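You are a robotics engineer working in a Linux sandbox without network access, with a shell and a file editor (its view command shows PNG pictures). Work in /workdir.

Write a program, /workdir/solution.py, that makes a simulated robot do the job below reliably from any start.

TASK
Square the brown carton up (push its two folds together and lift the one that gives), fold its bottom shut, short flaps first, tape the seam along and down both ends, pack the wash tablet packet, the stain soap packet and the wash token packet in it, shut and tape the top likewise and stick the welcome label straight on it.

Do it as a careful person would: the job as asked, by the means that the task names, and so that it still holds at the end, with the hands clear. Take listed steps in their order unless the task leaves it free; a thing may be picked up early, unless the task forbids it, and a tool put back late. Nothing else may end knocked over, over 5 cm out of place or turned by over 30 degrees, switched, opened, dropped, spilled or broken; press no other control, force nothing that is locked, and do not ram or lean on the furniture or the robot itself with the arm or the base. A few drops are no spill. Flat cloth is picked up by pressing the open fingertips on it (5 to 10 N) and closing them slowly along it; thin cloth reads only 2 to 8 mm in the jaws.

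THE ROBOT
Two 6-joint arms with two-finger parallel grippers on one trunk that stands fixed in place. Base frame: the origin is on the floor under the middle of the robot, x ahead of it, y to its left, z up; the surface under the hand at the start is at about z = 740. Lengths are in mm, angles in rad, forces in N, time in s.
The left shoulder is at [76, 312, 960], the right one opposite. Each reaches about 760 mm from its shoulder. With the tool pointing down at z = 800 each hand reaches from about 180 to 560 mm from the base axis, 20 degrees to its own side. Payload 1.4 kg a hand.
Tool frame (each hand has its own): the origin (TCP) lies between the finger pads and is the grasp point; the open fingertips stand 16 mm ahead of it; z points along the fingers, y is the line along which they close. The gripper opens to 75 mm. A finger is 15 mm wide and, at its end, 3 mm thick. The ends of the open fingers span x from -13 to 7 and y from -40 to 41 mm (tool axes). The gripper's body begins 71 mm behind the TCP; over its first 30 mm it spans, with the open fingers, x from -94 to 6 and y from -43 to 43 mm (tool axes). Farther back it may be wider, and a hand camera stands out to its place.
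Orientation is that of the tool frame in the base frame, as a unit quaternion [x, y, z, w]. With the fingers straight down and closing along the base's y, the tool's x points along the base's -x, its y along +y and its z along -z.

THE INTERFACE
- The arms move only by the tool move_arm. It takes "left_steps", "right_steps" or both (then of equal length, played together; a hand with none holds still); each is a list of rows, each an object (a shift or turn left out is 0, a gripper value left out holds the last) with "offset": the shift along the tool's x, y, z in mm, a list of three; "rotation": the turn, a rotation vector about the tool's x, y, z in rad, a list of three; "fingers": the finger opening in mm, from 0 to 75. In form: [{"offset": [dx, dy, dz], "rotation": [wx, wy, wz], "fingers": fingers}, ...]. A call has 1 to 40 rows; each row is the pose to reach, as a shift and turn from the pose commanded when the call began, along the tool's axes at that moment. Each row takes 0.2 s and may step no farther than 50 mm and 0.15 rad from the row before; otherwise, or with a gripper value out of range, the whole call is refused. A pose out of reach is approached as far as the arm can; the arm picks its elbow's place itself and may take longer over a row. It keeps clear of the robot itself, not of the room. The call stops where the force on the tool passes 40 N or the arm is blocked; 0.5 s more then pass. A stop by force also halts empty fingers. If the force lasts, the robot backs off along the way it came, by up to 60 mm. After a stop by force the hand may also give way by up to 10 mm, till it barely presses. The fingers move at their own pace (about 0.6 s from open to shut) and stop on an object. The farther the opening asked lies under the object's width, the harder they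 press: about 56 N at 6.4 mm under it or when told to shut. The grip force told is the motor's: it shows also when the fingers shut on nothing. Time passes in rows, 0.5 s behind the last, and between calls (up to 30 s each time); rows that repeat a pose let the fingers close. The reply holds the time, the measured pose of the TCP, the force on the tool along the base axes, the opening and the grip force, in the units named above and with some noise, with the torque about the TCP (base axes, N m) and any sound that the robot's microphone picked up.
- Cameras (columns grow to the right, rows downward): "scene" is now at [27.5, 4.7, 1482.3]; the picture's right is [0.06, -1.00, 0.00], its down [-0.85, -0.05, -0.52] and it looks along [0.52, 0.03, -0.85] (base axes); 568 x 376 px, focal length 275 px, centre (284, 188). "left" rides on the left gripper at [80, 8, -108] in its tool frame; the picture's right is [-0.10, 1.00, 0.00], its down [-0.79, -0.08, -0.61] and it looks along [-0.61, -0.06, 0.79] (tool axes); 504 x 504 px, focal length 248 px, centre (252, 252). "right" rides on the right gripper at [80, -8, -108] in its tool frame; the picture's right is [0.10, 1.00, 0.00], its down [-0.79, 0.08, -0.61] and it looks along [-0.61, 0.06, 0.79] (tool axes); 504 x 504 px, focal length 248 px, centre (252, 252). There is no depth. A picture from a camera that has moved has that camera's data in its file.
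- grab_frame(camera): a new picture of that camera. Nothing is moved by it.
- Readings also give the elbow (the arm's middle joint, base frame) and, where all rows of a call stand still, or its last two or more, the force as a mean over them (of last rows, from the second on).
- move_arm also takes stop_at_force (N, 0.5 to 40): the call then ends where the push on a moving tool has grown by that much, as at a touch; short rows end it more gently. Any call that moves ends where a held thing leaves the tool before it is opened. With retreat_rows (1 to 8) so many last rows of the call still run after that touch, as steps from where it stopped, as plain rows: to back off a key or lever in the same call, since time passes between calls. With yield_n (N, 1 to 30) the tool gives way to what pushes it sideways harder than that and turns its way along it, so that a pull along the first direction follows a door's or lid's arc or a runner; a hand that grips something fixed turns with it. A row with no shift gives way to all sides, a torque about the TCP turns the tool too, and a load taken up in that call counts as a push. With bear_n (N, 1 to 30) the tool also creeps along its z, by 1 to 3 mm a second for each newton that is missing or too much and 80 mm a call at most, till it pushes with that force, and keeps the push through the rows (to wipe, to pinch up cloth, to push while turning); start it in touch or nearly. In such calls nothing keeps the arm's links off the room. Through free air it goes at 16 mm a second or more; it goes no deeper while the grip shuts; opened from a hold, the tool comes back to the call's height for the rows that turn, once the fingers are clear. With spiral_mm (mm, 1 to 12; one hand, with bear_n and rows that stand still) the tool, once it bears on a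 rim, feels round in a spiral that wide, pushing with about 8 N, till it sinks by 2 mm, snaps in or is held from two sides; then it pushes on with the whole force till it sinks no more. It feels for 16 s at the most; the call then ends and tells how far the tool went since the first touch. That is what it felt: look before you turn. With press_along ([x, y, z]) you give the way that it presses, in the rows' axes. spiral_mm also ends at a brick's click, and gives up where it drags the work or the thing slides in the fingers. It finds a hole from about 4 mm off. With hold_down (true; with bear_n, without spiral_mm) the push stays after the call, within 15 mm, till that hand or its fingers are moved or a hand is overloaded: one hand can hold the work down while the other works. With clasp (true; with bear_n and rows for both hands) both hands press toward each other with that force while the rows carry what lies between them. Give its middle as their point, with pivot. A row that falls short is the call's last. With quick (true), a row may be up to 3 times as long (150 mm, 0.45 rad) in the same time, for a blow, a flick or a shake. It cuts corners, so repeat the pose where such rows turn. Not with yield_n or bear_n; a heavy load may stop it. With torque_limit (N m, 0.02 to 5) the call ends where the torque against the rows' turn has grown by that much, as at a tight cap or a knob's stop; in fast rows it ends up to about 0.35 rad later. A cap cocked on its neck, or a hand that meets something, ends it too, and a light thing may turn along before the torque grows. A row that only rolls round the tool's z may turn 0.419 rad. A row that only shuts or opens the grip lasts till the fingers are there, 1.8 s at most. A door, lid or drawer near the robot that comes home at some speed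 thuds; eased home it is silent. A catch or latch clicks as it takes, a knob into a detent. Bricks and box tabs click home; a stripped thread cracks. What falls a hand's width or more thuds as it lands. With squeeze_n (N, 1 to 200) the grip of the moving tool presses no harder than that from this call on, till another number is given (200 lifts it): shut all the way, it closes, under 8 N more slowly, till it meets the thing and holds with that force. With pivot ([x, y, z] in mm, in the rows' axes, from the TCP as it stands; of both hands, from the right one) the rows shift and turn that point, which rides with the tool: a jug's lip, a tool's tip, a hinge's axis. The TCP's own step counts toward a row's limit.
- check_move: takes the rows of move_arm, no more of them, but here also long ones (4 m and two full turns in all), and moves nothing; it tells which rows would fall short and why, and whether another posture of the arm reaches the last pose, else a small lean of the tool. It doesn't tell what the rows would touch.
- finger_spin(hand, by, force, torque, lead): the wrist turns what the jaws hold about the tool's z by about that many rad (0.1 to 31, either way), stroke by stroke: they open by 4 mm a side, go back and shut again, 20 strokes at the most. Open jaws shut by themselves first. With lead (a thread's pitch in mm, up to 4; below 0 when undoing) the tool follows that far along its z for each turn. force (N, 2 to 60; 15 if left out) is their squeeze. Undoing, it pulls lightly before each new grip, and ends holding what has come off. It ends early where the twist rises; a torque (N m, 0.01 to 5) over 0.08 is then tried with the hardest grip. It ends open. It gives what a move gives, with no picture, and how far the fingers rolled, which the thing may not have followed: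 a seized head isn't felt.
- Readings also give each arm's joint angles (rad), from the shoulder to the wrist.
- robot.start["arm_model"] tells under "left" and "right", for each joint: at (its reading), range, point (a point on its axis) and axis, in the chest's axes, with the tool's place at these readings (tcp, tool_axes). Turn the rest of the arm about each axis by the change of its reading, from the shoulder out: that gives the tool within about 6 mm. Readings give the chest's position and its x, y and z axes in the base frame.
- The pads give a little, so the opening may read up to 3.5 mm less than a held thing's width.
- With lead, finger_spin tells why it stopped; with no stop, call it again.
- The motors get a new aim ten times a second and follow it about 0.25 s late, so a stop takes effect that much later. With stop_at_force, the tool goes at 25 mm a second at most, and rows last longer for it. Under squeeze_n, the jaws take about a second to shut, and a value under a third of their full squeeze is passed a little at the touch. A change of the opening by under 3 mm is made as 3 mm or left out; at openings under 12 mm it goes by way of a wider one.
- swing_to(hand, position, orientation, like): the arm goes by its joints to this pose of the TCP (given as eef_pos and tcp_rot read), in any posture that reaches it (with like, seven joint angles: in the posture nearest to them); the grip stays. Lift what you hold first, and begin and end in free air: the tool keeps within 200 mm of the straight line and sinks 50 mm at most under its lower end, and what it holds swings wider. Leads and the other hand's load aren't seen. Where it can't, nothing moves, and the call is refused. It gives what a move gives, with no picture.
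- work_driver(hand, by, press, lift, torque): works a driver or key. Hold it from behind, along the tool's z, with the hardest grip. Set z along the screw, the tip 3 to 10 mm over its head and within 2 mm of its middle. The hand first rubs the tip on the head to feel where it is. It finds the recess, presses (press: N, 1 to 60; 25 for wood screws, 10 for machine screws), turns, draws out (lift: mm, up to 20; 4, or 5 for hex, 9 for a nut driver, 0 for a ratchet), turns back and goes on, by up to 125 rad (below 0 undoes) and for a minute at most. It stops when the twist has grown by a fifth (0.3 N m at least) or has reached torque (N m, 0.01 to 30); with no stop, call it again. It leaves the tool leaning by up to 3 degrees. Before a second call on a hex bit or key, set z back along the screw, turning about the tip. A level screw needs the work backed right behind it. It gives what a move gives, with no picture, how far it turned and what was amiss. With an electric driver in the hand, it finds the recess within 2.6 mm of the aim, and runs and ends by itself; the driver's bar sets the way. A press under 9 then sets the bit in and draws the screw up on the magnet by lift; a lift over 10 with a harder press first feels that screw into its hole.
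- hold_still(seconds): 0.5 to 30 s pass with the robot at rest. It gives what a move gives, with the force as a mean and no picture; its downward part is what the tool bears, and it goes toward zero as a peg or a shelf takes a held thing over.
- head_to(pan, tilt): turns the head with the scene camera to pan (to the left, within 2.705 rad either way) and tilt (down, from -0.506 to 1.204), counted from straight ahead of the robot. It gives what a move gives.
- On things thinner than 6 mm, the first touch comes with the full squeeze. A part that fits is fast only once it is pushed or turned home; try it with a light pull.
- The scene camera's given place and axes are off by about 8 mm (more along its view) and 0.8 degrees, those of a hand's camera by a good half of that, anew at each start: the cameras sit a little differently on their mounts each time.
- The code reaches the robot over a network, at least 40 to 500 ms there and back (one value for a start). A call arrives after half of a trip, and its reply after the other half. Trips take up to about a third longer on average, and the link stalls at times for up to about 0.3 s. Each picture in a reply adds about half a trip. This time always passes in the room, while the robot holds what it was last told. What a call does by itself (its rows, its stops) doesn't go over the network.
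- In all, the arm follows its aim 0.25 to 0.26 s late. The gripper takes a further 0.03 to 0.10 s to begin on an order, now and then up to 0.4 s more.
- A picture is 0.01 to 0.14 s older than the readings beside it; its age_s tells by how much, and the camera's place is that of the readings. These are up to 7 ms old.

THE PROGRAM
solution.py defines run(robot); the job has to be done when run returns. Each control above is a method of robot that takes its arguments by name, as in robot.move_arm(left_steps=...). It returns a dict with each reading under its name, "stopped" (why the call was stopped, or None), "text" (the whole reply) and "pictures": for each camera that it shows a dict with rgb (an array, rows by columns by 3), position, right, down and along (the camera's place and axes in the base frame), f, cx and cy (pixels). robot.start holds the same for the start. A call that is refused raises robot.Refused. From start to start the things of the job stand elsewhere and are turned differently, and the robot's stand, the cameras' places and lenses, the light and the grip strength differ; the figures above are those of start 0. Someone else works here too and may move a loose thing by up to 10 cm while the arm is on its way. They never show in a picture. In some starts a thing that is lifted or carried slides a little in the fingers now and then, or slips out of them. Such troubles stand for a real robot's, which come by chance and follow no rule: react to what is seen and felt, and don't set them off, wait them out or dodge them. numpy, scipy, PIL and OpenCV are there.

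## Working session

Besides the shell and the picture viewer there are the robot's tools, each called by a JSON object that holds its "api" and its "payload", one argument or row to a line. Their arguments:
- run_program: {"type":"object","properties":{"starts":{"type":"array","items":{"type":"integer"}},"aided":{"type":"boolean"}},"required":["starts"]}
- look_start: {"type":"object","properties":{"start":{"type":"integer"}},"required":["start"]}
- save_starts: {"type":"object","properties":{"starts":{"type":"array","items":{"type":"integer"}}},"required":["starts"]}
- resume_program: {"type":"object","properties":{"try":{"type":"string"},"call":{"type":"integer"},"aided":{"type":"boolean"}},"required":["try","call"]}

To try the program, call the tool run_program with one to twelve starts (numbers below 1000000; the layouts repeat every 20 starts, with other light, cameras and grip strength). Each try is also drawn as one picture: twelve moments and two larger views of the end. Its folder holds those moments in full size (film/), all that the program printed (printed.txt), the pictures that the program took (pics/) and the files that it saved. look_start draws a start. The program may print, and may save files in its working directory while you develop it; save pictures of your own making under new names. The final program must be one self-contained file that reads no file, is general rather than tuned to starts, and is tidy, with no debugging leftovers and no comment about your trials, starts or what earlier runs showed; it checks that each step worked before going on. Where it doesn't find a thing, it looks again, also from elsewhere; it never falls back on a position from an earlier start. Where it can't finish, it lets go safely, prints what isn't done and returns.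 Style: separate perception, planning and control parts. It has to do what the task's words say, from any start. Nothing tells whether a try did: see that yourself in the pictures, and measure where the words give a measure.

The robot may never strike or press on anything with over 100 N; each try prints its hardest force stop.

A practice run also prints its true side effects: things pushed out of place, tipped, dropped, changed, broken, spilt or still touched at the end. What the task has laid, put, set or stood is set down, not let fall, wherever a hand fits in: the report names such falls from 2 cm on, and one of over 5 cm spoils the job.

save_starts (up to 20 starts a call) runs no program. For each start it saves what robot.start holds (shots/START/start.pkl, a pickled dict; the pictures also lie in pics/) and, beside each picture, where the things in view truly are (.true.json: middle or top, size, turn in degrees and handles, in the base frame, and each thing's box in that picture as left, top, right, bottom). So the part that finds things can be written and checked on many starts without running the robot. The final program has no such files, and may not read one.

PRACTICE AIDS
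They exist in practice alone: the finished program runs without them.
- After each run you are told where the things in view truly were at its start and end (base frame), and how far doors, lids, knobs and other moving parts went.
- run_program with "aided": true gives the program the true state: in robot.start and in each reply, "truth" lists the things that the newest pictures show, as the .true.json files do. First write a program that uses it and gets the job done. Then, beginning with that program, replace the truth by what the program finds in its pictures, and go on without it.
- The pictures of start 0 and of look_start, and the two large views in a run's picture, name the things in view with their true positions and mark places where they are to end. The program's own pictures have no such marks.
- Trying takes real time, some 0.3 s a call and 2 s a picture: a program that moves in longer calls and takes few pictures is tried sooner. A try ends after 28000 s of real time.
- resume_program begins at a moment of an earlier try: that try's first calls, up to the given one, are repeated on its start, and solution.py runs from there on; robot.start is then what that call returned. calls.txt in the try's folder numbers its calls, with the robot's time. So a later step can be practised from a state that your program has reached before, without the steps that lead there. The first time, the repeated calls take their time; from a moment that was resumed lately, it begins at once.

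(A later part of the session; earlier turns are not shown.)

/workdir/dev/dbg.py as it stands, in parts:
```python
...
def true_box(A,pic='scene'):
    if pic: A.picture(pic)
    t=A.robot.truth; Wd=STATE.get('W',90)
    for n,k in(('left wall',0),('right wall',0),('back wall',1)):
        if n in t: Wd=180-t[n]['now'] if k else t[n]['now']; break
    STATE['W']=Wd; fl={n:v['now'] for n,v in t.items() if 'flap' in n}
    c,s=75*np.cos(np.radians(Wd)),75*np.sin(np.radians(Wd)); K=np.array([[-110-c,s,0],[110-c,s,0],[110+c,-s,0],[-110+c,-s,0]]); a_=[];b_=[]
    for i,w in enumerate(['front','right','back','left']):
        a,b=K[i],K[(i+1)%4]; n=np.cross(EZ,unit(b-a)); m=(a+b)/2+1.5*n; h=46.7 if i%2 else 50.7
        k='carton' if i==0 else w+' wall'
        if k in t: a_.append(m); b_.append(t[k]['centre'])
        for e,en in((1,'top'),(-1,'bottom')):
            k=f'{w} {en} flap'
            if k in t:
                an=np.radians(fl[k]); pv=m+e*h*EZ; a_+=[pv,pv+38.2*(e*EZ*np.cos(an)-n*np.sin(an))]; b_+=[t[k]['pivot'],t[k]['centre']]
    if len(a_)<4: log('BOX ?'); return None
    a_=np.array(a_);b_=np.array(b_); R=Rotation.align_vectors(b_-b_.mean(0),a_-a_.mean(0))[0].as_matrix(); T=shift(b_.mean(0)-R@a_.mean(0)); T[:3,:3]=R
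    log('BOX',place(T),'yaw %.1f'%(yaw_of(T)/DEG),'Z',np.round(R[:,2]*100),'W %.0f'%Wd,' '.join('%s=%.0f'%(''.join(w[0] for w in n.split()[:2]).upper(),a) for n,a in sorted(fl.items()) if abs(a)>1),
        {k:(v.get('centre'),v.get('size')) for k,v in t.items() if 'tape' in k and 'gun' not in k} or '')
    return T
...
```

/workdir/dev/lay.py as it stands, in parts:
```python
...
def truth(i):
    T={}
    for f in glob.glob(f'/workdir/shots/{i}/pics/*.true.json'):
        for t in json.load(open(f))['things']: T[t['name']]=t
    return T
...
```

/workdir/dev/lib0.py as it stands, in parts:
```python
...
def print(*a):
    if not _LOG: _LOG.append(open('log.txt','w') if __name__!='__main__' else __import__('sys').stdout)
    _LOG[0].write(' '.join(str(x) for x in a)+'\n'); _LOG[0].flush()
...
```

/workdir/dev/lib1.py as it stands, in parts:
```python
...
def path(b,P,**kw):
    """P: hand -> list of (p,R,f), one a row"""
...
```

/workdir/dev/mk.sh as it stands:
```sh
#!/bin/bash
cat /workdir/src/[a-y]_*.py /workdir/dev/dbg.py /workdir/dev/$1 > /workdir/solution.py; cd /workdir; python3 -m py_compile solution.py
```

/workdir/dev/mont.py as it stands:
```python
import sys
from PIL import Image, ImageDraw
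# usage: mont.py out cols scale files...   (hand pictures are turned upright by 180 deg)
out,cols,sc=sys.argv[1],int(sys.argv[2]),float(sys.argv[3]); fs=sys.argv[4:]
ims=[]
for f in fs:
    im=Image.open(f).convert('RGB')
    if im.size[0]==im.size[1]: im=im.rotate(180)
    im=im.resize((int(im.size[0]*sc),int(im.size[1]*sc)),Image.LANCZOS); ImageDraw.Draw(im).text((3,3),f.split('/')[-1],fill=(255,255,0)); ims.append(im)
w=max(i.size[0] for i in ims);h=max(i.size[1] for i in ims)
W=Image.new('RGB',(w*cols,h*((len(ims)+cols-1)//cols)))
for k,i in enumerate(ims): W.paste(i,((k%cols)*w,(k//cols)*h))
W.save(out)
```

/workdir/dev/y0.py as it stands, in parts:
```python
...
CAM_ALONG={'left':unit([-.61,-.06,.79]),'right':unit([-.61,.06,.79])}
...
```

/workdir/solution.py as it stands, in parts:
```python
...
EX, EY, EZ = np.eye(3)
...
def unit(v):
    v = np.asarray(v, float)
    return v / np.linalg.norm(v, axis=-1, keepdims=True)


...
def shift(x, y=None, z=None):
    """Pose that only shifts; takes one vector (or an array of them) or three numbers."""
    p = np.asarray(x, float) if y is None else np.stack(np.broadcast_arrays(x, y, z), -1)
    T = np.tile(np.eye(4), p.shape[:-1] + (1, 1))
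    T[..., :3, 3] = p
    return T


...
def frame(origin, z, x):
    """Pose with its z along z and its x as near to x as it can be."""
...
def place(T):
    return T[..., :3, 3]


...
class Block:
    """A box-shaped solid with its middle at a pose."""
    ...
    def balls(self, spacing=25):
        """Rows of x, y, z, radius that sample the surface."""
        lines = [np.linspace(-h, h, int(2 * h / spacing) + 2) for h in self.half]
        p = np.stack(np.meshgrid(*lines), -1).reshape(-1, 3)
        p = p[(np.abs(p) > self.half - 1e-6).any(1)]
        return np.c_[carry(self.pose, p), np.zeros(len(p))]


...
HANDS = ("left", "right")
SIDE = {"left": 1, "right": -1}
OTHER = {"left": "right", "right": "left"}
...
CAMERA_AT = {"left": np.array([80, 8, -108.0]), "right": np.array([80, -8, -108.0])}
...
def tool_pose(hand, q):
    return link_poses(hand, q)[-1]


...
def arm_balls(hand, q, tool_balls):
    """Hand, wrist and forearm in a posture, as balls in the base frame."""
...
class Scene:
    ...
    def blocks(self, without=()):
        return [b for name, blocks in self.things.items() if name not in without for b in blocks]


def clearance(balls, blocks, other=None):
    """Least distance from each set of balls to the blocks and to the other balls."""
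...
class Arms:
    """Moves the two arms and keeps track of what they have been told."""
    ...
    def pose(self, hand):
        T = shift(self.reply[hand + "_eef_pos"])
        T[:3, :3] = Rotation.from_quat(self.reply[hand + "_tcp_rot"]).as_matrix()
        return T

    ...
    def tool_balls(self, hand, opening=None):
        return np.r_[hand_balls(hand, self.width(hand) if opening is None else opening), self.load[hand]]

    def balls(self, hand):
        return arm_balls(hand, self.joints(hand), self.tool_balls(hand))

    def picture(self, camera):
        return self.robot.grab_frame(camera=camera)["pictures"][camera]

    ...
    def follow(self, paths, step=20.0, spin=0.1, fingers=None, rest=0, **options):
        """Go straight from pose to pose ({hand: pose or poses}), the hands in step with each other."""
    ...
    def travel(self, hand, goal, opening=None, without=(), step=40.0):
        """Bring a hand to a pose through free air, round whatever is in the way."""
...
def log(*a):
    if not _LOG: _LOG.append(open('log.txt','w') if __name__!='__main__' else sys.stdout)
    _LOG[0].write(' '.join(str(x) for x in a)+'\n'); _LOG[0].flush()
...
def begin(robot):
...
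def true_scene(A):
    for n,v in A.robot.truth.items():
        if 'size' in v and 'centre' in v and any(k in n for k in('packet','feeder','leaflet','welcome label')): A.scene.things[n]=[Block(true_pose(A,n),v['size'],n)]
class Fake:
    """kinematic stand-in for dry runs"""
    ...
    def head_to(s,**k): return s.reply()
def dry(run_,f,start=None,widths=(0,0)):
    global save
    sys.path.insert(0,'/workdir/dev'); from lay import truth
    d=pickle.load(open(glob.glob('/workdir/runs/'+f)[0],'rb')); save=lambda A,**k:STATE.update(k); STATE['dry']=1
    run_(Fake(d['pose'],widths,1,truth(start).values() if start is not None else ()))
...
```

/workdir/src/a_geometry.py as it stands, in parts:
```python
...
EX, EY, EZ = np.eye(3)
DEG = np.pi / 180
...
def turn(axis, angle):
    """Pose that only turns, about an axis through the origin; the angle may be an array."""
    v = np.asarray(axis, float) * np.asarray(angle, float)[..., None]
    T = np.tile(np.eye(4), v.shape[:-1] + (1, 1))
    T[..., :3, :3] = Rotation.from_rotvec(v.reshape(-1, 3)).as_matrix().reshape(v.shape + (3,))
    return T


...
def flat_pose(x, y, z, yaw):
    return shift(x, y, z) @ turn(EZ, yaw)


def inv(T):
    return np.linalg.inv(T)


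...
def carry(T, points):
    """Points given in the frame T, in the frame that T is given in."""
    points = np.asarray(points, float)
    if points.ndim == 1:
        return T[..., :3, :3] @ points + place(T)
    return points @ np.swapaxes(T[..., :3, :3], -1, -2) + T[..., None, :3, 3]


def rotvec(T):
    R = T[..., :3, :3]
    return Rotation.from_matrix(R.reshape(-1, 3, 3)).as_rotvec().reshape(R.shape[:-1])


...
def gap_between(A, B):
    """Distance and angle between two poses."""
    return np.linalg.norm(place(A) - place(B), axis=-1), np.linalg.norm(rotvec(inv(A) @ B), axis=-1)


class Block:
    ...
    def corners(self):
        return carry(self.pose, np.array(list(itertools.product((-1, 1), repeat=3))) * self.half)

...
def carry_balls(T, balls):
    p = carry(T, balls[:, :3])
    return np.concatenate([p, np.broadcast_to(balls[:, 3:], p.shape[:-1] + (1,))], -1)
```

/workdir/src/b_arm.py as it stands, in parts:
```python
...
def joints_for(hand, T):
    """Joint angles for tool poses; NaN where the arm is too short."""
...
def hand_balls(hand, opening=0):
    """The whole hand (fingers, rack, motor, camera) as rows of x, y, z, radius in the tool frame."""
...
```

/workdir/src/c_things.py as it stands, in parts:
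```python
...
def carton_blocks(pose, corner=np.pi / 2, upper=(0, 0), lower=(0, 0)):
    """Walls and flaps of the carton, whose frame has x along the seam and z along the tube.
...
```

View /tmp/a.png

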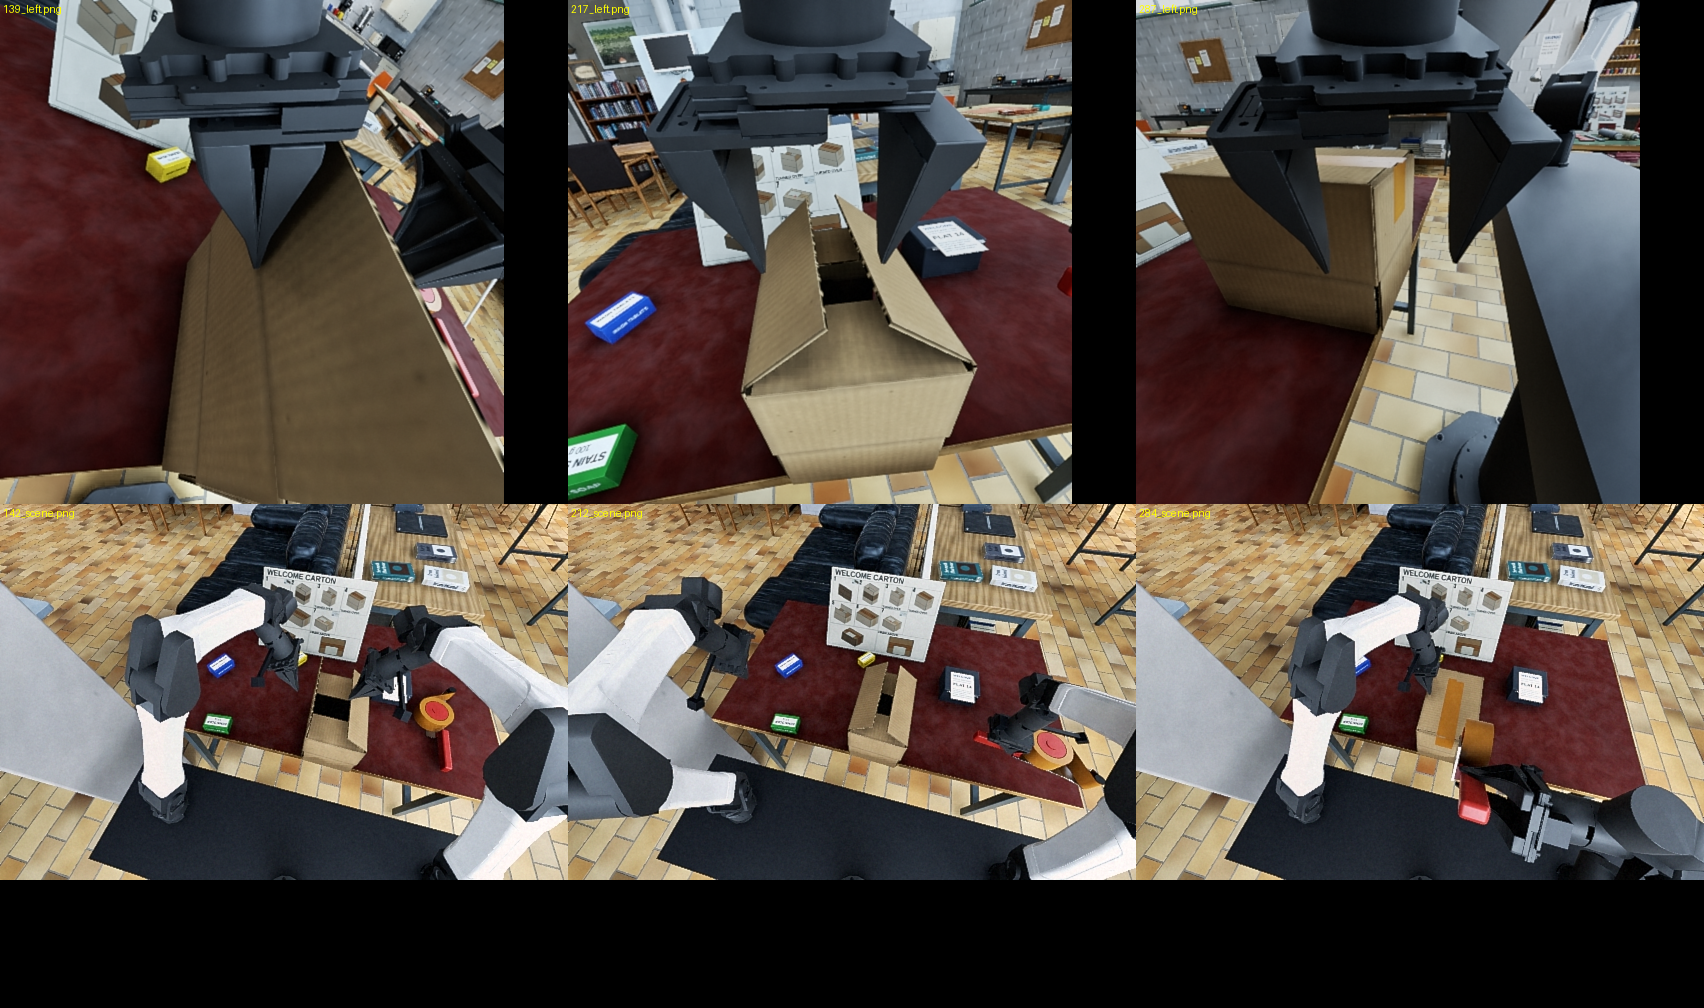

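```bash
cd /workdir/dev; cp y0.py x7.py; cat >> x7.py <<'E'
def run(robot):
    A=begin(robot); true_scene(A); rng=np.random.default_rng(1); D=[]
    def shot(c):
        p=A.picture(c); r=A.robot.last
        D.append(dict(cam=c,pic=p,truth=r.get('truth'),read={k:v for k,v in r.items() if k not in('pictures','truth','text','arm_model')},aim=dict(A.aim)))
    A.scene.things['low']=[Block(shift(500,0,780),(600,1400,90))]
    home={h:tool_pose(h,[-0.9,-.3,1.2,.6,1.57,0]) for h in HANDS}
    for h in HANDS: A.travel(h,home[h],75)
    shot('scene')
    for h in HANDS:
        n=0
        while n<16:
            q=rng.uniform([-.3,-.6,.8,-1.2,.7,-1.8],[1.3,.9,2.4,1.45,2.5,1.8]); T=tool_pose(h,q)
            C=T@frame(CAMERA_AT[h],unit(CAM_ALONG[h]+.3*np.array([-.79,0,-.61])*-1),EX)
            d=np.array([480,60*SIDE[h],740])-place(C)
            if unit(d)@C[:3,2]<.95 or not 230<np.linalg.norm(d)<480: continue
            if clearance(arm_balls(h,q,A.tool_balls(h)),A.scene.blocks(),A.balls(OTHER[h]))<40: continue
            A.travel(h,T); shot(h); n+=1
            if n%4==0:
                for sg in(1,-1):
                    A.follow({h:tool_pose(h,q+sg*.06)}); A.follow({h:T}); shot(h)
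        A.travel(h,home[h])
    for p,t in((0,1.1),(-.5,1.0),(.5,.9)):
        A.reply=A.robot.head_to(pan=p,tilt=t); shot('scene')
    pickle.dump(D,open('data.pkl','wb'))
if __name__=='__main__': dry(run,'051*/save_213.pkl',8,(0,22))
E
./mk.sh x7.py; cd /tmp; python3 - <<'E'
import sys; sys.path.insert(0,'/workdir')
import os; os.chdir('/tmp')
import solution as S, numpy as np, pickle
s=pickle.load(open('/workdir/shots/8/start.pkl','rb'))
print([k for k in s]); 
A=S.Arms.__new__(S.Arms); A.reply=s
from importlib import import_module
sys.path.insert(0,'/workdir/dev'); from lay import truth
S.run(S.Fake({h:A.pose(h) for h in S.HANDS},(75,75),0,truth(8).values()))
print(len(open('log.txt').readlines())); os.system('grep "!!" log.txt; head -3 log.txt')
E
```

```text
   #1 t4 l [ 281  578 1386] lag [0 0 0] F [0 0 0] w 75.0 m0.35 
   #2 t8 r [ 281 -578 1386] lag [0 0 0] F [0 0 0] w 75.0 m0.35 
   #4 t13 l [ 397  134 1047] lag [0 0 0] F [0 0 0] w 75.0 m0.30 
['stopped', 'text', 'time', 'left_eef_pos', 'left_tcp_rot', 'left_ft_force', 'left_torque', 'left_width', 'left_finger_force', 'left_joint angles', 'left_elbow', 'right_eef_pos', 'right_tcp_rot', 'right_ft_force', 'right_torque', 'right_width', 'right_finger_force', 'right_joint angles', 'right_elbow', 'chest position', 'chest axes', 'head pan, tilt', 'pictures', 'arm_model']
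68
```

{"api": "run_program", "payload": {
  "starts": [8,3,12],
  "aided": true
}}

```text
start 8: the program ran to its end; ended at 188 s after 123 calls; force stops 0; side effects: none; picture: runs/054_start8/film.png
truly, at the start (base frame, mm): brown carton middle [476.0, 97.0, 742.0], turned -90.0 degrees; wash tablet packet middle [575.0, 414.0, 758.0], turned -31.0 degrees; brown carton inside top [431.0, 97.0, 818.0], turned -90.0 degrees; stain soap packet middle [348.0, 355.0, 755.0], turned 94.0 degrees; wash token packet middle [683.0, 122.0, 755.0], turned -36.0 degrees; welcome label middle [590.0, -235.0, 815.0], turned -90.0 degrees; brown carton back bottom flap middle [387.0, -53.0, 751.0], turned to 0.0 degrees (shut 90.0, open 0.0); brown carton left bottom flap middle [391.0, 132.0, 748.0], turned to 0.0 degrees (shut 90.0, open 0.0); brown carton left wall middle [476.0, 132.0, 748.0], turned to 2.0 degrees (shut 90.0, open 0.0); brown carton front bottom flap middle [387.0, 97.0, 742.0], turned to 0.0 degrees (shut 90.0, open 0.0); brown carton back wall middle [476.0, -53.0, 751.0], turned to 178.0 degrees (shut 90.0, open 0.0); brown carton left top flap middle [561.0, 132.0, 748.0], turned to 0.0 degrees (shut 90.0, open 0.0); brown carton front top flap middle [565.0, 97.0, 742.0], turned to 0.0 degrees (shut 90.0, open 0.0); brown carton back top flap middle [564.0, -53.0, 751.0], turned to 0.0 degrees (shut 90.0, open 0.0)
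truly, at the end (base frame, mm): wash tablet packet middle [575.0, 414.0, 758.0], turned -31.0 degrees; brown carton inside top [431.0, 97.0, 818.0], turned -90.0 degrees; stain soap packet middle [348.0, 355.0, 755.0], turned 94.0 degrees; wash token packet middle [683.0, 122.0, 755.0], turned -36.0 degrees; welcome label middle [590.0, -235.0, 815.0], turned -90.0 degrees
truly, parts that move: brown carton back bottom flap turns from 90 (shut) to 0 (open) degrees: 0 at the start, 0 to 0 on the way, 0 at the end; brown carton left bottom flap turns from 90 (shut) to 0 (open) degrees: 0 at the start, 0 to 0 on the way, 0 at the end; brown carton left wall turns from 90 (shut) to 0 (open) degrees: 2 at the start, 2 to 2 on the way, 2 at the end; brown carton front bottom flap turns from 90 (shut) to 0 (open) degrees: 0 at the start, 0 to 0 on the way, 0 at the end; brown carton back wall turns from 90 (shut) to 0 (open) degrees: 178 at the start, 178 to 178 on the way, 178 at the end; brown carton left top flap turns from 90 (shut) to 0 (open) degrees: 0 at the start, 0 to 0 on the way, 0 at the end; brown carton front top flap turns from 90 (shut) to 0 (open) degrees: 0 at the start, 0 to 0 on the way, 0 at the end; brown carton back top flap turns from 90 (shut) to 0 (open) degrees: 0 at the start, 0 to 0 on the way, 0 at the end

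start 3: the program ran to its end; ended at 163 s after 123 calls; force stops 0; side effects: none; picture: runs/054_start3/film.png
truly, at the start (base frame, mm): brown carton middle [343.0, 122.0, 742.0], turned -92.0 degrees; wash tablet packet middle [589.0, 393.0, 758.0], turned 78.0 degrees; brown carton inside top [298.0, 124.0, 818.0], turned -92.0 degrees; stain soap packet middle [597.0, 152.0, 755.0], turned -116.0 degrees; wash token packet middle [431.0, 313.0, 755.0], turned -158.0 degrees; welcome label middle [426.0, -238.0, 815.0], turned -89.0 degrees; red tape gun middle [397.0, -412.0, 769.0], turned -12.0 degrees; label feeder middle [452.0, -238.0, 777.0], turned -89.0 degrees; brown carton right wall middle [337.0, -63.0, 744.0], turned to 2.0 degrees (shut 90.0, open 0.0); brown carton right bottom flap middle [252.0, -60.0, 744.0], turned to -0.0 degrees (shut 90.0, open 0.0); brown carton right top flap middle [422.0, -65.0, 744.0], turned to -0.0 degrees (shut 90.0, open 0.0); brown carton back wall middle [338.0, -28.0, 751.0], turned to 178.0 degrees (shut 90.0, open 0.0); brown carton back bottom flap middle [249.0, -25.0, 751.0], turned to 0.0 degrees (shut 90.0, open 0.0); brown carton back top flap middle [427.0, -30.0, 751.0], turned to 0.0 degrees (shut 90.0, open 0.0)
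truly, at the end (base frame, mm): wash tablet packet middle [589.0, 393.0, 758.0], turned 78.0 degrees; brown carton inside top [298.0, 124.0, 818.0], turned -92.0 degrees; stain soap packet middle [597.0, 152.0, 755.0], turned -116.0 degrees; wash token packet middle [431.0, 313.0, 755.0], turned -158.0 degrees; welcome label middle [426.0, -238.0, 815.0], turned -89.0 degrees
truly, parts that move: brown carton right wall turns from 90 (shut) to 0 (open) degrees: 2 at the start, 2 to 2 on the way, 2 at the end; brown carton right bottom flap turns from 90 (shut) to 0 (open) degrees: -0 at the start, -0 to -0 on the way, -0 at the end; brown carton right top flap turns from 90 (shut) to 0 (open) degrees: -0 at the start, -0 to -0 on the way, -0 at the end; brown carton back wall turns from 90 (shut) to 0 (open) degrees: 178 at the start, 178 to 178 on the way, 178 at the end; brown carton back bottom flap turns from 90 (shut) to 0 (open) degrees: 0 at the start, 0 to 0 on the way, 0 at the end; brown carton back top flap turns from 90 (shut) to 0 (open) degrees: 0 at the start, 0 to 0 on the way, 0 at the end; brown carton left top flap turns from 90 (shut) to 0 (open) degrees: 0 at the start, 0 to 0 on the way, 0 at the end; brown carton left wall turns from 90 (shut) to 0 (open) degrees: 2 at the start, 2 to 2 on the way, 2 at the end

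start 12: the program ran to its end; ended at 169 s after 123 calls; force stops 0; side effects: none; picture: runs/054_start12/film.png
truly, at the start (base frame, mm): brown carton middle [425.0, 180.0, 742.0], turned -101.0 degrees; wash tablet packet middle [461.0, 400.0, 758.0], turned -92.0 degrees; brown carton inside top [381.0, 189.0, 818.0], turned -101.0 degrees; stain soap packet middle [345.0, 424.0, 755.0], turned 143.0 degrees; wash token packet middle [207.0, 299.0, 755.0], turned 116.0 degrees; welcome label middle [547.0, -224.0, 815.0], turned -82.0 degrees; brown carton back bottom flap middle [308.0, 50.0, 751.0], turned to 0.0 degrees (shut 90.0, open 0.0); brown carton left bottom flap middle [348.0, 231.0, 748.0], turned to 0.0 degrees (shut 90.0, open 0.0); brown carton back wall middle [395.0, 33.0, 751.0], turned to 178.0 degrees (shut 90.0, open 0.0); brown carton front bottom flap middle [338.0, 197.0, 742.0], turned to 0.0 degrees (shut 90.0, open 0.0); brown carton left wall middle [432.0, 214.0, 748.0], turned to 2.0 degrees (shut 90.0, open 0.0); brown carton back top flap middle [482.0, 15.0, 751.0], turned to 0.0 degrees (shut 90.0, open 0.0); brown carton left top flap middle [515.0, 197.0, 748.0], turned to 0.0 degrees (shut 90.0, open 0.0); brown carton front top flap middle [512.0, 162.0, 742.0], turned to 0.0 degrees (shut 90.0, open 0.0); leaflet middle [676.0, 176.0, 873.0], turned -105.0 degrees
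truly, at the end (base frame, mm): wash tablet packet middle [461.0, 400.0, 758.0], turned -92.0 degrees; brown carton inside top [381.0, 189.0, 818.0], turned -101.0 degrees; stain soap packet middle [345.0, 424.0, 755.0], turned 143.0 degrees; wash token packet middle [207.0, 299.0, 755.0], turned 116.0 degrees; welcome label middle [547.0, -224.0, 815.0], turned -82.0 degrees
truly, parts that move: brown carton back bottom flap turns from 90 (shut) to 0 (open) degrees: 0 at the start, 0 to 0 on the way, 0 at the end; brown carton left bottom flap turns from 90 (shut) to 0 (open) degrees: 0 at the start, 0 to 0 on the way, 0 at the end; brown carton back wall turns from 90 (shut) to 0 (open) degrees: 178 at the start, 178 to 178 on the way, 178 at the end; brown carton front bottom flap turns from 90 (shut) to 0 (open) degrees: 0 at the start, 0 to 0 on the way, 0 at the end; brown carton left wall turns from 90 (shut) to 0 (open) degrees: 2 at the start, 2 to 2 on the way, 2 at the end; brown carton back top flap turns from 90 (shut) to 0 (open) degrees: 0 at the start, 0 to 0 on the way, 0 at the end; brown carton left top flap turns from 90 (shut) to 0 (open) degrees: 0 at the start, 0 to 0 on the way, 0 at the end; brown carton front top flap turns from 90 (shut) to 0 (open) degrees: 0 at the start, 0 to 0 on the way, 0 at the end
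```

```bash
cd /workdir/runs; F=$(ls 054_start3/pics/*.png | sort -t/ -k3 -n); python3 ../dev/mont.py /tmp/a.png 6 0.55 $(echo "$F" | grep -v scene | awk 'NR%3==1' | head -15) $(echo "$F" | grep scene | head -3); grep -c . 054_start3/log.txt; grep -E "TEXT|reach|force" 054*/log.txt | head
```

```text
68
```

View /tmp/a.png

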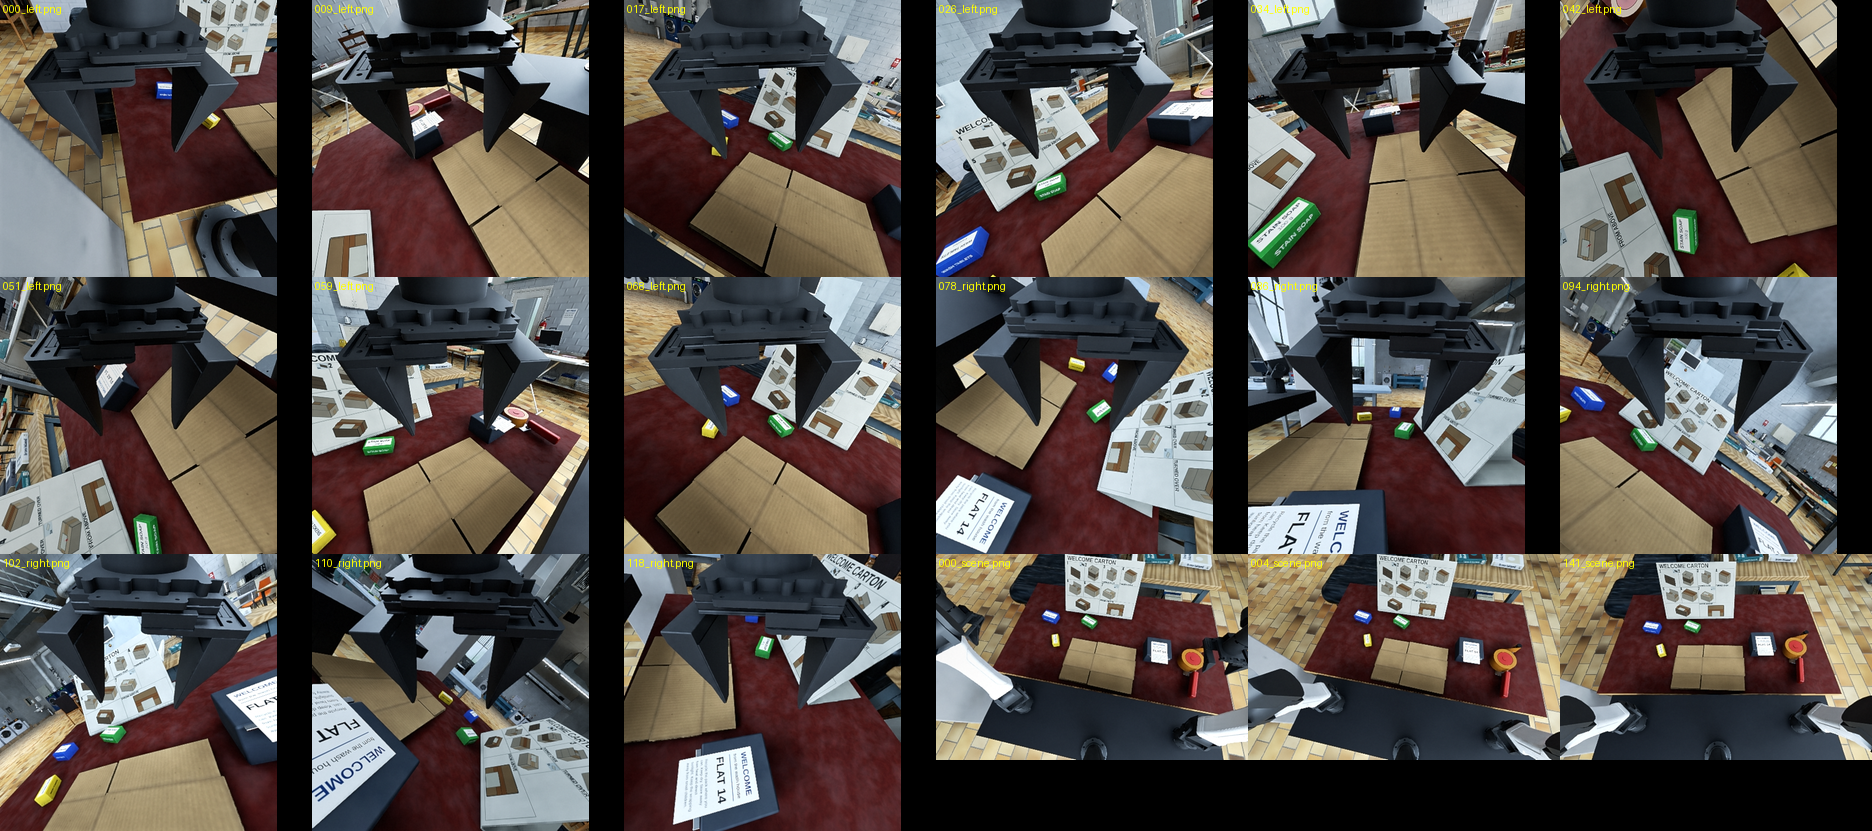

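```bash
mkdir -p /workdir/dev/k; cd /workdir/dev; cat > base.py <<'E'
import glob,sys,pickle
exec(''.join(open(f).read() for f in sorted(glob.glob('/workdir/src/[a-y]_*.py'))))
np.set_printoptions(precision=1,suppress=True,linewidth=200)
def cam_pose(p):
    T=shift(p['position']); T[:3,:3]=Rotation.from_matrix(np.c_[p['right'],p['down'],p['along']]).as_matrix(); return T
def read_pose(r,h):
    T=shift(r[h+'_eef_pos']); T[:3,:3]=Rotation.from_quat(r[h+'_tcp_rot']).as_matrix(); return T
def twist(x): return shift(x[:3])@turn(x[3:6],1.)
E
cat > k1.py <<'E'
exec(open('/workdir/dev/base.py').read())
for st in (8,3,12):
    D=pickle.load(open(f'/workdir/runs/054_start{st}/data.pkl','rb'))
    for d in D:
        p=d['pic']; C=cam_pose(p); B=[]
        for t in d['truth']:
            if 'box' in t and 'size' in t and 'centre' in t and t['name']!='brown carton' and 'gun' not in t['name'] and 'leaflet' not in t['name']:
                B.append((Block(flat_pose(*t['centre'],t['yaw']*DEG),t['size']).corners(),np.array(t['box']),t['name']))
        if st==3 and d is D[5]:
            print([(t['name'],t.get('box')) for t in d['truth']])
        out=[]
        for c,b,n in B:
            q=carry(inv(C),c); uv=q[:,:2]/q[:,2:]*p['f']+[p['cx'],p['cy']]
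            out.append((n[:9],(b-np.r_[uv.min(0),uv.max(0)]).round().astype(int).tolist()))
        if st==3: print(d['cam'],p['f'],out)
    if st==3:
        for h in HANDS:
            d=[d for d in D if d['cam']==h]
            for e in d[:2]:
                M=inv(read_pose(e['read'],h))@cam_pose(e['pic']); print(h,place(M),rotvec(M)/DEG, gap_between(read_pose(e['read'],h),tool_pose(h,np.delete(e['read'][h+'_joint angles'],2))))
E
python3 k1.py
```

```text
scene 271.9 []
left 248.2 []
left 248.2 []
left 248.2 []
left 248.2 []
[('wash tablet packet', None), ('brown carton inside', None), ('stain soap packet', None), ('wash token packet', None), ('welcome label', None), ('brown carton left bottom flap', None), ('brown carton front bottom flap', None), ('brown carton left wall', None), ('brown carton back bottom flap', None), ('brown carton left top flap', None), ('brown carton front top flap', None), ('brown carton back wall', None), ('brown carton right bottom flap', None), ('brown carton right wall', None), ('brown carton back top flap', None), ('brown carton right top flap', None)]
left 248.2 []
left 248.2 []
left 248.2 []
left 248.2 []
left 248.2 []
left 248.2 []
left 248.2 []
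left 248.2 []
left 248.2 []
left 248.2 []
left 248.2 []
left 248.2 []
left 248.2 []
left 248.2 []
left 248.2 []
left 248.2 []
left 248.2 []
left 248.2 []
left 248.2 []
left 248.2 []
right 248.2 []
right 248.2 []
right 248.2 []
right 248.2 []
right 248.2 []
right 248.2 []
right 248.2 []
right 248.2 []
right 248.2 []
right 248.2 []
right 248.2 []
right 248.2 []
right 248.2 []
right 248.2 []
right 248.2 []
right 248.2 []
right 248.2 []
right 248.2 []
right 248.2 []
right 248.2 []
right 248.2 []
right 248.2 []
right 248.2 []
right 248.2 []
scene 271.9 []
scene 271.9 []
scene 271.9 []Traceback (most recent call last):
  File "/workdir/dev/k1.py", line 20, in <module>
    M=inv(read_pose(e['read'],h))@cam_pose(e['pic']); print(h,place(M),rotvec(M)/DEG, gap_between(read_pose(e['read'],h),tool_pose(h,np.delete(e['read'][h+'_joint angles'],2))))
          ~~~~~~~~~^^^^^^^^^^^^^
  File "<string>", line 7, in read_pose
KeyError: 'left_eef_pos'
```

```bash
cd /workdir/dev; cat > ../src/d_perception.py <<'E'
# ======================================================================================================================
# Perception: fitting outlines to pictures
# ======================================================================================================================


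def twist(x):
    """Pose from a shift and a rotation vector."""
    return shift(x[:3]) @ turn(x[3:6], 1.0)


class View:
    """A picture, the pose of its camera (x right, y down, z along) and the robot's parts that may hide things."""

    def __init__(self, picture, pose, hiding):
        self.pose, self.hiding = pose, hiding
        self.f, self.centre = picture["f"], np.array([picture["cx"], picture["cy"]]) - 0.5
        self.rgb = cv2.GaussianBlur(np.asarray(picture["rgb"], np.float32), (0, 0), 0.7)
        r, g, b = np.moveaxis(np.log(self.rgb + 12), -1, 0)
        self.tone = np.dstack([0.6 * (r + g + b) / 3, r - g, g - b])        # brightness, redness, yellowness
        self.size = np.array(self.rgb.shape[1::-1])

    def project(self, points, pose=None):
        p = carry(inv(self.pose if pose is None else pose), points)
        return self.f * p[..., :2] / np.maximum(p[..., 2:], 1.0) + self.centre

    def on_level(self, pixels, z):
        """Where the rays through pixels meet a level plane."""
        pixels = np.asarray(pixels, float)
        rays = np.concatenate([(pixels - self.centre) / self.f, np.ones_like(pixels[..., :1])], -1) @ self.pose[:3, :3].T
        return place(self.pose) + rays * (z - self.pose[2, 3]) / np.minimum(rays[..., 2:], -1e-3)

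    def sample(self, image, pixels):
        uv = np.asarray(pixels, np.float32).reshape(len(pixels), -1, 2)
        found = cv2.remap(np.asarray(image, np.float32), uv[..., 0], uv[..., 1], cv2.INTER_LINEAR, borderMode=cv2.BORDER_REPLICATE)
        return found.reshape(np.shape(pixels)[:-1] + image.shape[2:])

    def shows(self, points, blocks=(), pose=None, border=4):
        """Which points lie in the picture, hidden neither by the robot nor by the blocks."""
        pose = self.pose if pose is None else pose
        uv, eye = self.project(points, pose), place(pose)
        seen = ((uv > border) & (uv < self.size - border)).all(-1) & ((points - eye) @ pose[:3, 2] > 20)
        reach = np.linalg.norm(points - eye, axis=-1)
        balls = carry(pose @ inv(self.pose), self.hiding[:, :3]) - eye
        depth = unit(points - eye) @ balls.T
        seen &= ~(((balls ** 2).sum(1) - depth ** 2 < self.hiding[:, 3] ** 2) & (depth > 0) & (depth < reach[:, None])).any(1)
        return seen & ~pierced(blocks, eye, points, 1 - 1.0 / reach)


def pierced(blocks, eye, points, until):
    """Which of the rays from the eye toward the points enter a block before the fraction `until` of their way."""
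    hit = np.zeros(len(points), bool)
    for block in blocks:
        start, way = carry(inv(block.pose), eye), (points - eye) @ block.pose[:3, :3] + 1e-9
        half = np.maximum(block.half - 0.1, 0.05)
        a, b = (-half - start) / way, (half - start) / way
        enter, leave = np.minimum(a, b).max(1), np.maximum(a, b).min(1)
        hit |= (enter < leave) & (enter < until) & (leave > 0)
    return hit


def rim_points(block, eye, spacing):
    """Points on the edges that outline a block as seen from the eye, and the ways of those edges, in its own frame."""
    eye, points, ways = carry(inv(block.pose), eye), [], []
    for a in range(3):
        b, c = (a + 1) % 3, (a + 2) % 3
        count = int(2 * block.half[a] / spacing)
        for s, t in itertools.product((-1, 1), repeat=2):
            if count and (s * eye[b] > block.half[b]) != (t * eye[c] > block.half[c]):
                p = np.zeros((count, 3))
                p[:, a] = (np.arange(count) + 0.5 - count / 2) * 2 * block.half[a] / count
                p[:, b], p[:, c] = s * block.half[b], t * block.half[c]
                points.append(p)
                ways.append(np.tile(np.eye(3)[a], (count, 1)))
    return (np.concatenate(points), np.concatenate(ways)) if points else (np.zeros((0, 3)),) * 2


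class Outline:
    """Sample points on the visible edges of blocks in one view, and how edge-like the picture is across each."""

    def __init__(self, view, pose, blocks, behind, reach, spacing=6.0):
        self.view, eye = view, place(pose)
        rims = [rim_points(b, eye, max(4.0, spacing * np.linalg.norm(place(b.pose) - eye) / view.f)) for b in blocks]
        self.owner = np.concatenate([np.full(len(p), i) for i, (p, _) in enumerate(rims)])
        self.local, ways = (np.concatenate(part) for part in zip(*rims))
        poses = np.array([b.pose for b in blocks])[self.owner]
        points, ways = self.points(blocks), np.einsum("nij,nj->ni", poses[:, :3, :3], ways)
        out = unit(np.cross(points - eye, ways))
        out *= np.sign(np.sum(out * (points - place(poses)), 1))[:, None]
        keep = view.shows(points, list(blocks) + list(behind), pose)
        self.owner, self.local, points, ways, out = (a[keep] for a in (self.owner, self.local, points, ways, out))
        self.pixels = view.project(points, pose)
        along = unit(view.project(points + ways, pose) - self.pixels + 1e-9)
        self.normals = along[:, ::-1] * [1, -1]
        self.normals *= np.sign(np.sum(self.normals * (view.project(points + out, pose) - self.pixels), 1))[:, None]
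        self.free = ~pierced(blocks, eye, points + 5 * out, 1.6)
        self.reach = reach
        self.strength = np.zeros((0, 2 * reach + 1))
        if keep.any():
            steps = np.arange(-reach - 3, reach + 4)[:, None] * self.normals[:, None]
            tone = np.mean([view.sample(view.tone, (self.pixels + k * along)[:, None] + steps) for k in (-1.5, 0, 1.5)], 0)
            self.strength = np.linalg.norm(tone[:, 4:-2] - tone[:, 2:-4], axis=-1)
            self.inner, self.outer = tone[:, :-6], tone[:, 6:]

    def points(self, blocks):
        poses = np.array([b.pose for b in blocks])[self.owner]
        return np.einsum("nij,nj->ni", poses[:, :3, :3], self.local) + place(poses)

    def offsets(self, blocks, pose):
        """How far the samples move across their edges when blocks and camera take other poses."""
        return np.sum((self.view.project(self.points(blocks), pose) - self.pixels) * self.normals, 1)


def fit_outline(views, model, spread, start=None, behind=(), rounds=4, tries=400):
    """Find the numbers x for which the edges of model(x) = (blocks, camera poses) lie on edges in the views.

    x is expected within `spread` of zero. Returns x, its information matrix and the share of the outline that was found.
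    """
    spread = np.asarray(spread, float)
    x = np.zeros(len(spread)) if start is None else start / spread
    rng = np.random.default_rng(0)
    for n in range(rounds):
        searching = n == 0 and tries > 0
        reach = 40 if searching else 12 if n == 1 else 6
        blocks, poses = model(x * spread)
        outlines = [Outline(v, T, blocks, behind, reach) for v, T in zip(views, poses)]
        strength = np.concatenate([o.strength for o in outlines])
        if len(strength) < 8:
            return x * spread, np.diag(spread ** -2), 0.0
        weight = np.where(np.concatenate([o.free for o in outlines]), 1.0, 0.35)
        J = []
        for dx in 0.01 * np.eye(len(x)):
            blocks, poses = model((x + dx) * spread)
            J.append(100 * np.concatenate([o.offsets(blocks, T) for o, T in zip(outlines, poses)]))
        J = np.array(J).T
        peak = (strength >= np.roll(strength, 1, 1)) & (strength > np.roll(strength, -1, 1))
        peak[:, [0, -1]] = False
        likely = peak * strength ** 2 / (strength ** 2 + 0.12 ** 2) * (strength > 0.04)
        before, after = np.roll(strength, 1, 1), np.roll(strength, -1, 1)
        at = np.arange(-reach, reach + 1) + np.where(peak, (after - before) / (2 * (2 * strength - before - after) + 1e-9), 0)
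        best = np.argsort(-likely, 1)[:, :7 if searching else 3]
        likely, at = np.take_along_axis(likely, best, 1), np.take_along_axis(at, best, 1)
        steps = np.r_[np.zeros((1, len(x))), rng.normal(size=(tries if searching else 0, len(x))) - x]
        for blur in (6, 4, 3, 2, 1.5, 1) if searching else (3, 2, 1.2, 0.8, 0.8)[max(0, n - 1):]:
            for _ in range(3):
                miss = at - (steps @ J.T)[..., None]
                match = likely * np.exp(-0.5 * (miss / blur) ** 2)
                share = match / (match.sum(-1, keepdims=True) + 0.15) * weight[:, None] / (4 * blur ** 2)
                H = (J.T * share.sum(-1)[:, None, :]) @ J + np.eye(len(x))
                pull = (share * miss).sum(-1) @ J - (x + steps)
                steps = steps + np.linalg.solve(H, pull[..., None])[..., 0]
            score = match.max(-1) @ weight - ((x + steps) ** 2).sum(1)
            order = np.argsort(-score)[:max(1, len(steps) // 3)]
            steps, H, match = steps[order], H[order], match[order]
        x = x + steps[0]
    found = (match[0].max(-1) > 0.15) @ weight / weight.sum()
    return x * spread, H[0] / np.outer(spread, spread), found


E
cat >> base.py <<'E'
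import time
def tdict(tr): return {t['name'].replace('brown carton ','').replace('brown ',''):t for t in tr}
def carton_from_truth(t):
    Wd=90
    for n,k in(('left wall',0),('right wall',0),('back wall',1)):
        if n in t: Wd=180-t[n]['now'] if k else t[n]['now']; break
    fl={n:v['now'] for n,v in t.items() if 'flap' in n}
    c,s=75*np.cos(np.radians(Wd)),75*np.sin(np.radians(Wd)); K=np.array([[-110-c,s,0],[110-c,s,0],[110+c,-s,0],[-110+c,-s,0]]); a_=[];b_=[]
    for i,w in enumerate(['front','right','back','left']):
        a,b=K[i],K[(i+1)%4]; n=np.cross(EZ,unit(b-a)); m=(a+b)/2+1.5*n; h=46.7 if i%2 else 50.7
        k='carton' if i==0 else w+' wall'
        if k in t: a_.append(m); b_.append(t[k]['centre'])
        for e,en in((1,'top'),(-1,'bottom')):
            k=f'{w} {en} flap'
            if k in t:
                an=np.radians(fl[k]); pv=m+e*h*EZ; a_+=[pv,pv+38.2*(e*EZ*np.cos(an)-n*np.sin(an))]; b_+=[t[k]['pivot'],t[k]['centre']]
    a_=np.array(a_);b_=np.array(b_); R=Rotation.align_vectors(b_-b_.mean(0),a_-a_.mean(0))[0].as_matrix(); T=shift(b_.mean(0)-R@a_.mean(0)); T[:3,:3]=R
    return T,Wd*DEG,np.abs(carry(T,a_)-b_).max()
def draw(view,pose,blocks,behind=(),k=1,col=(0,255,0)):
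    im=cv2.resize(view.rgb[...,::-1].astype('u1'),None,fx=k,fy=k,interpolation=cv2.INTER_CUBIC); o=Outline(view,pose,blocks,behind,2)
    for p,f in zip(o.pixels,o.free): cv2.circle(im,tuple(((p+.5)*k-.5).round().astype(int).tolist()),1 if k>1.5 else 0,col if f else (255,0,255),-1)
    return im
def mont(I,cols,f='/tmp/a.png'):
    h=max(i.shape[0] for i in I); w=max(i.shape[1] for i in I); I=[np.pad(i,((0,h-i.shape[0]),(0,w-i.shape[1]),(0,0))) for i in I]; I+=[I[0]*0]*(-len(I)%cols)
    cv2.imwrite(f,np.vstack([np.hstack(I[i:i+cols]) for i in range(0,len(I),cols)]))
E
cat > k1.py <<'E'
exec(open('/workdir/dev/base.py').read())
for st in map(int,sys.argv[1:]):
    D=pickle.load(open(f'/workdir/runs/054_start{st}/data.pkl','rb')); s=pickle.load(open(f'/workdir/shots/{st}/start.pkl','rb'))
    M={h:inv(read_pose(s,h))@cam_pose(s['pictures'][h]) for h in HANDS}
    for h in HANDS: print(h,place(M[h]),rotvec(M[h])/DEG)
    t={}
    for d in D: t.update(tdict(d['truth']))
    T,W,res=carton_from_truth(t); print(res,W/DEG, t.get('leaflet'),t['label feeder'])
    B=carton_blocks(T,W)+[Block(flat_pose(*v['centre'],v['yaw']*DEG),v['size'],n) for n,v in t.items() if 'packet' in n or 'feeder' in n or n=='welcome label']
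    I=[];O=[]
    for d in D:
        h=d['cam']; C=cam_pose(d['pic']); hid=np.zeros((0,4)); q=None
        if h!='scene':
            P=C@inv(M[h]); q=joints_for(h,P); hid=carry_balls(P,hand_balls(h,75)[:-4]); hid[:,3]=np.maximum(hid[:,3]+3,10)
        v=View(d['pic'],C,hid); t0=time.time()
        x,H,f=fit_outline([v],lambda x:(B,[C@twist(x)]),[8,8,8,.045,.045,.045] if q is not None else [8,8,12,.015,.015,.015],tries=1000)
        sd=np.sqrt(np.diag(np.linalg.inv(H)))
        print(h[0],x[:3],x[3:]/DEG,'sd',sd[:3].max().round(1),(sd[3:].max()/DEG).round(2),'f %.2f'%f,'%.1fs'%(time.time()-t0))
        I.append(draw(v,C@twist(x),B)); O.append(dict(h=h,q=q,C=C,true=C@twist(x),H=H,f=f,M=M.get(h),aim=d['aim'].get(h)))
    pickle.dump(O,open(f'k/{st}.pkl','wb')); mont(I[1:50:6],3)
E
python3 k1.py 3
```

```text
left [  78.7    7.4 -107. ] [-28.4 -31.4  91.8]
right [  78.5   -8.8 -108. ] [-30.5 -27.7  81.2]
0.7443110563781374 2.0 {'name': 'leaflet', 'centre': [768.0, 113.0, 873.0], 'size': [420.0, 193.0, 265.0], 'yaw': -89.0, 'tilt': 0, 'foot_top_z': [740.0, 1005.0]} {'name': 'label feeder', 'centre': [452.0, -238.0, 777.0], 'size': [120.0, 118.0, 75.0], 'yaw': -89.0, 'tilt': 0, 'foot_top_z': [740.0, 815.0]}
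s [-3.1  1.8 10.9] [ 0.1 -0.5 -0.2] sd 5.4 0.38 f 0.80 0.2s
l [3.8 5.1 1.4] [ 2.5 -5.1  6.2] sd 4.4 0.58 f 0.86 0.1s
l [14.5 -4.4  5. ] [ 1.8 -6.7  2.8] sd 3.6 0.46 f 0.73 0.2s
l [ 14.9 -10.7   6.9] [-0.8 -1.3  7.2] sd 2.7 0.32 f 0.92 0.2s
l [14.7 -6.1  8.3] [-0.3 -1.4  7.9] sd 1.6 0.2 f 0.89 0.2s
l [14.8 -6.8  7.7] [-0.3 -1.5  8.2] sd 1.6 0.19 f 0.90 0.2s
l [15.3 -5.7  8.5] [-0.2 -1.4  7.9] sd 1.7 0.2 f 0.88 0.2s
l [ 8.8 -4.4  6.1] [-0.9 -0.7  6.7] sd 1.4 0.29 f 0.75 0.3s
l [14.4 -3.   2.9] [ 2.5 -3.4  8. ] sd 1.9 0.32 f 0.82 0.2s
l [ 7.3 -5.8  2.2] [ 2.3 -1.9  5.6] sd 1.9 0.27 f 0.79 0.2s
l [12.1 -0.7  2.1] [ 2.4 -5.   2.8] sd 0.8 0.13 f 0.77 0.3s
l [12.  -0.3  4.1] [ 2.5 -5.4  2.9] sd 0.8 0.14 f 0.76 0.3s
l [12.5 -0.7  2.8] [ 2.3 -5.1  2.8] sd 0.8 0.14 f 0.74 0.2s
l [10.9 -2.5  5.1] [ 2.2 -4.1  8.4] sd 2.2 0.38 f 0.78 0.1s
l [16.4  4.5  4.7] [ 3.3 -5.6  6.7] sd 1.6 0.29 f 0.84 0.2s
l [ 9.2 -2.2  3.4] [ 1.3 -1.4  7. ] sd 1.5 0.23 f 0.77 0.2s
l [13.3 -0.9  7.1] [ 3.1 -6.7  7.1] sd 2.2 0.34 f 0.83 0.2s
l [12.5  1.1  7.8] [ 3.  -6.8  7.4] sd 2.2 0.34 f 0.84 0.2s
l [13.3 -0.7  7.2] [ 3.2 -6.7  7.2] sd 2.2 0.34 f 0.83 0.2s
l [11.4 -7.   6.8] [-1.9 -1.8  8.4] sd 1.8 0.28 f 0.76 0.2s
l [10.2 -1.3  3.9] [ 3.1 -2.1  6.4] sd 2.4 0.32 f 0.78 0.2s
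l [-7.8 -3.9  8.9] [ 0.3 -4.   5.2] sd 1.9 0.27 f 0.73 0.2s
l [14.3 -5.8  7.7] [-0.2 -1.3  7.6] sd 2.1 0.24 f 0.85 0.2s
l [14.2 -7.   6.8] [-0.3 -1.5  7.8] sd 2.1 0.24 f 0.85 0.2s
l [14.4 -5.7  7.7] [-0.2 -1.3  7.6] sd 2.1 0.24 f 0.82 0.2s
r [  4.7 -10.7  -8.7] [-1.3 -1.5 -3.4] sd 2.3 0.38 f 0.75 0.2s
r [-8.1 -7.5 -1.5] [ 0.4  2.2 -0.8] sd 2.7 0.38 f 0.77 0.1s
r [1.4 5.8 1.2] [ 2.5  0.2 -2.9] sd 2.6 0.55 f 0.73 0.2s
r [-2.9  5.4  0.7] [ 2.9  1.7 -1.1] sd 1.1 0.16 f 0.85 0.2s
r [-3.1  5.1  0.3] [ 3.   1.7 -1. ] sd 1.0 0.16 f 0.83 0.2s
r [-3.5  4.3  1.6] [ 2.9  1.4 -0.8] sd 1.1 0.16 f 0.86 0.2s
r [ 4.5 -0.7 -0.8] [ 2.1  0.1 -2.1] sd 0.9 0.16 f 0.70 0.3s
r [  3.6 -10.    2.2] [-2.7 -0.5 -3.9] sd 2.0 0.29 f 0.81 0.2s
r [-1.   4.2  1.6] [ 3.   0.5 -3. ] sd 1.0 0.2 f 0.77 0.3s
r [  2.2 -12.   -1.5] [-0.6 -1.4 -3.5] sd 1.4 0.24 f 0.85 0.2s
r [  3.3 -11.8  -1.6] [-0.4 -1.3 -3.4] sd 1.4 0.25 f 0.83 0.2s
r [  2.5 -11.8  -1.9] [-0.7 -1.3 -3.5] sd 1.4 0.25 f 0.84 0.2s
r [ 2.1 -7.9  1.3] [-0.  -1.2 -2.9] sd 2.5 0.35 f 0.78 0.2s
r [-4.5  1.5 -0. ] [ 2.1  2.2 -0.3] sd 1.0 0.17 f 0.78 0.2s
r [ 5.1 -8.8 -4.3] [-1.1 -1.2 -4.1] sd 2.3 0.41 f 0.79 0.2s
r [-3.2  3.9 -0.6] [ 2.   0.8 -1.9] sd 1.6 0.37 f 0.78 0.2s
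r [-3.3  3.5 -0.1] [ 2.1  0.9 -1.8] sd 1.6 0.36 f 0.79 0.2s
r [-3.8  2.1 -1.7] [ 1.9  0.6 -1.7] sd 1.6 0.37 f 0.79 0.2s
r [ 4.5 -1.1  5. ] [ 1.7 -1.5 -2.5] sd 1.2 0.21 f 0.67 0.2s
r [0.6 3.9 1.1] [ 2.5 -0.6 -2.3] sd 0.9 0.19 f 0.68 0.3s
r [-7.4 -1.1 -2.2] [ 1.6  1.5 -3. ] sd 4.8 0.57 f 0.79 0.1s
r [ -3.2 -12.6   7.6] [-1.4 -0.7 -2.5] sd 3.2 0.48 f 0.76 0.2s
r [ -2.9 -12.6   7.6] [-1.4 -0.7 -2.5] sd 3.2 0.48 f 0.75 0.2s
r [-6.8 -9.6  9.8] [-1.4 -0.4 -1.9] sd 3.3 0.48 f 0.73 0.2s
s [-3.1  2.1 10.7] [ 0.2 -0.5 -0.1] sd 5.5 0.39 f 0.81 0.2s
s [-1.9  2.9 10.4] [ 0.2 -0.7 -0.2] sd 5.6 0.39 f 0.79 0.2s
s [-4.2  1.9 12.9] [ 0.  -0.5 -0.2] sd 5.4 0.35 f 0.80 0.2s
```

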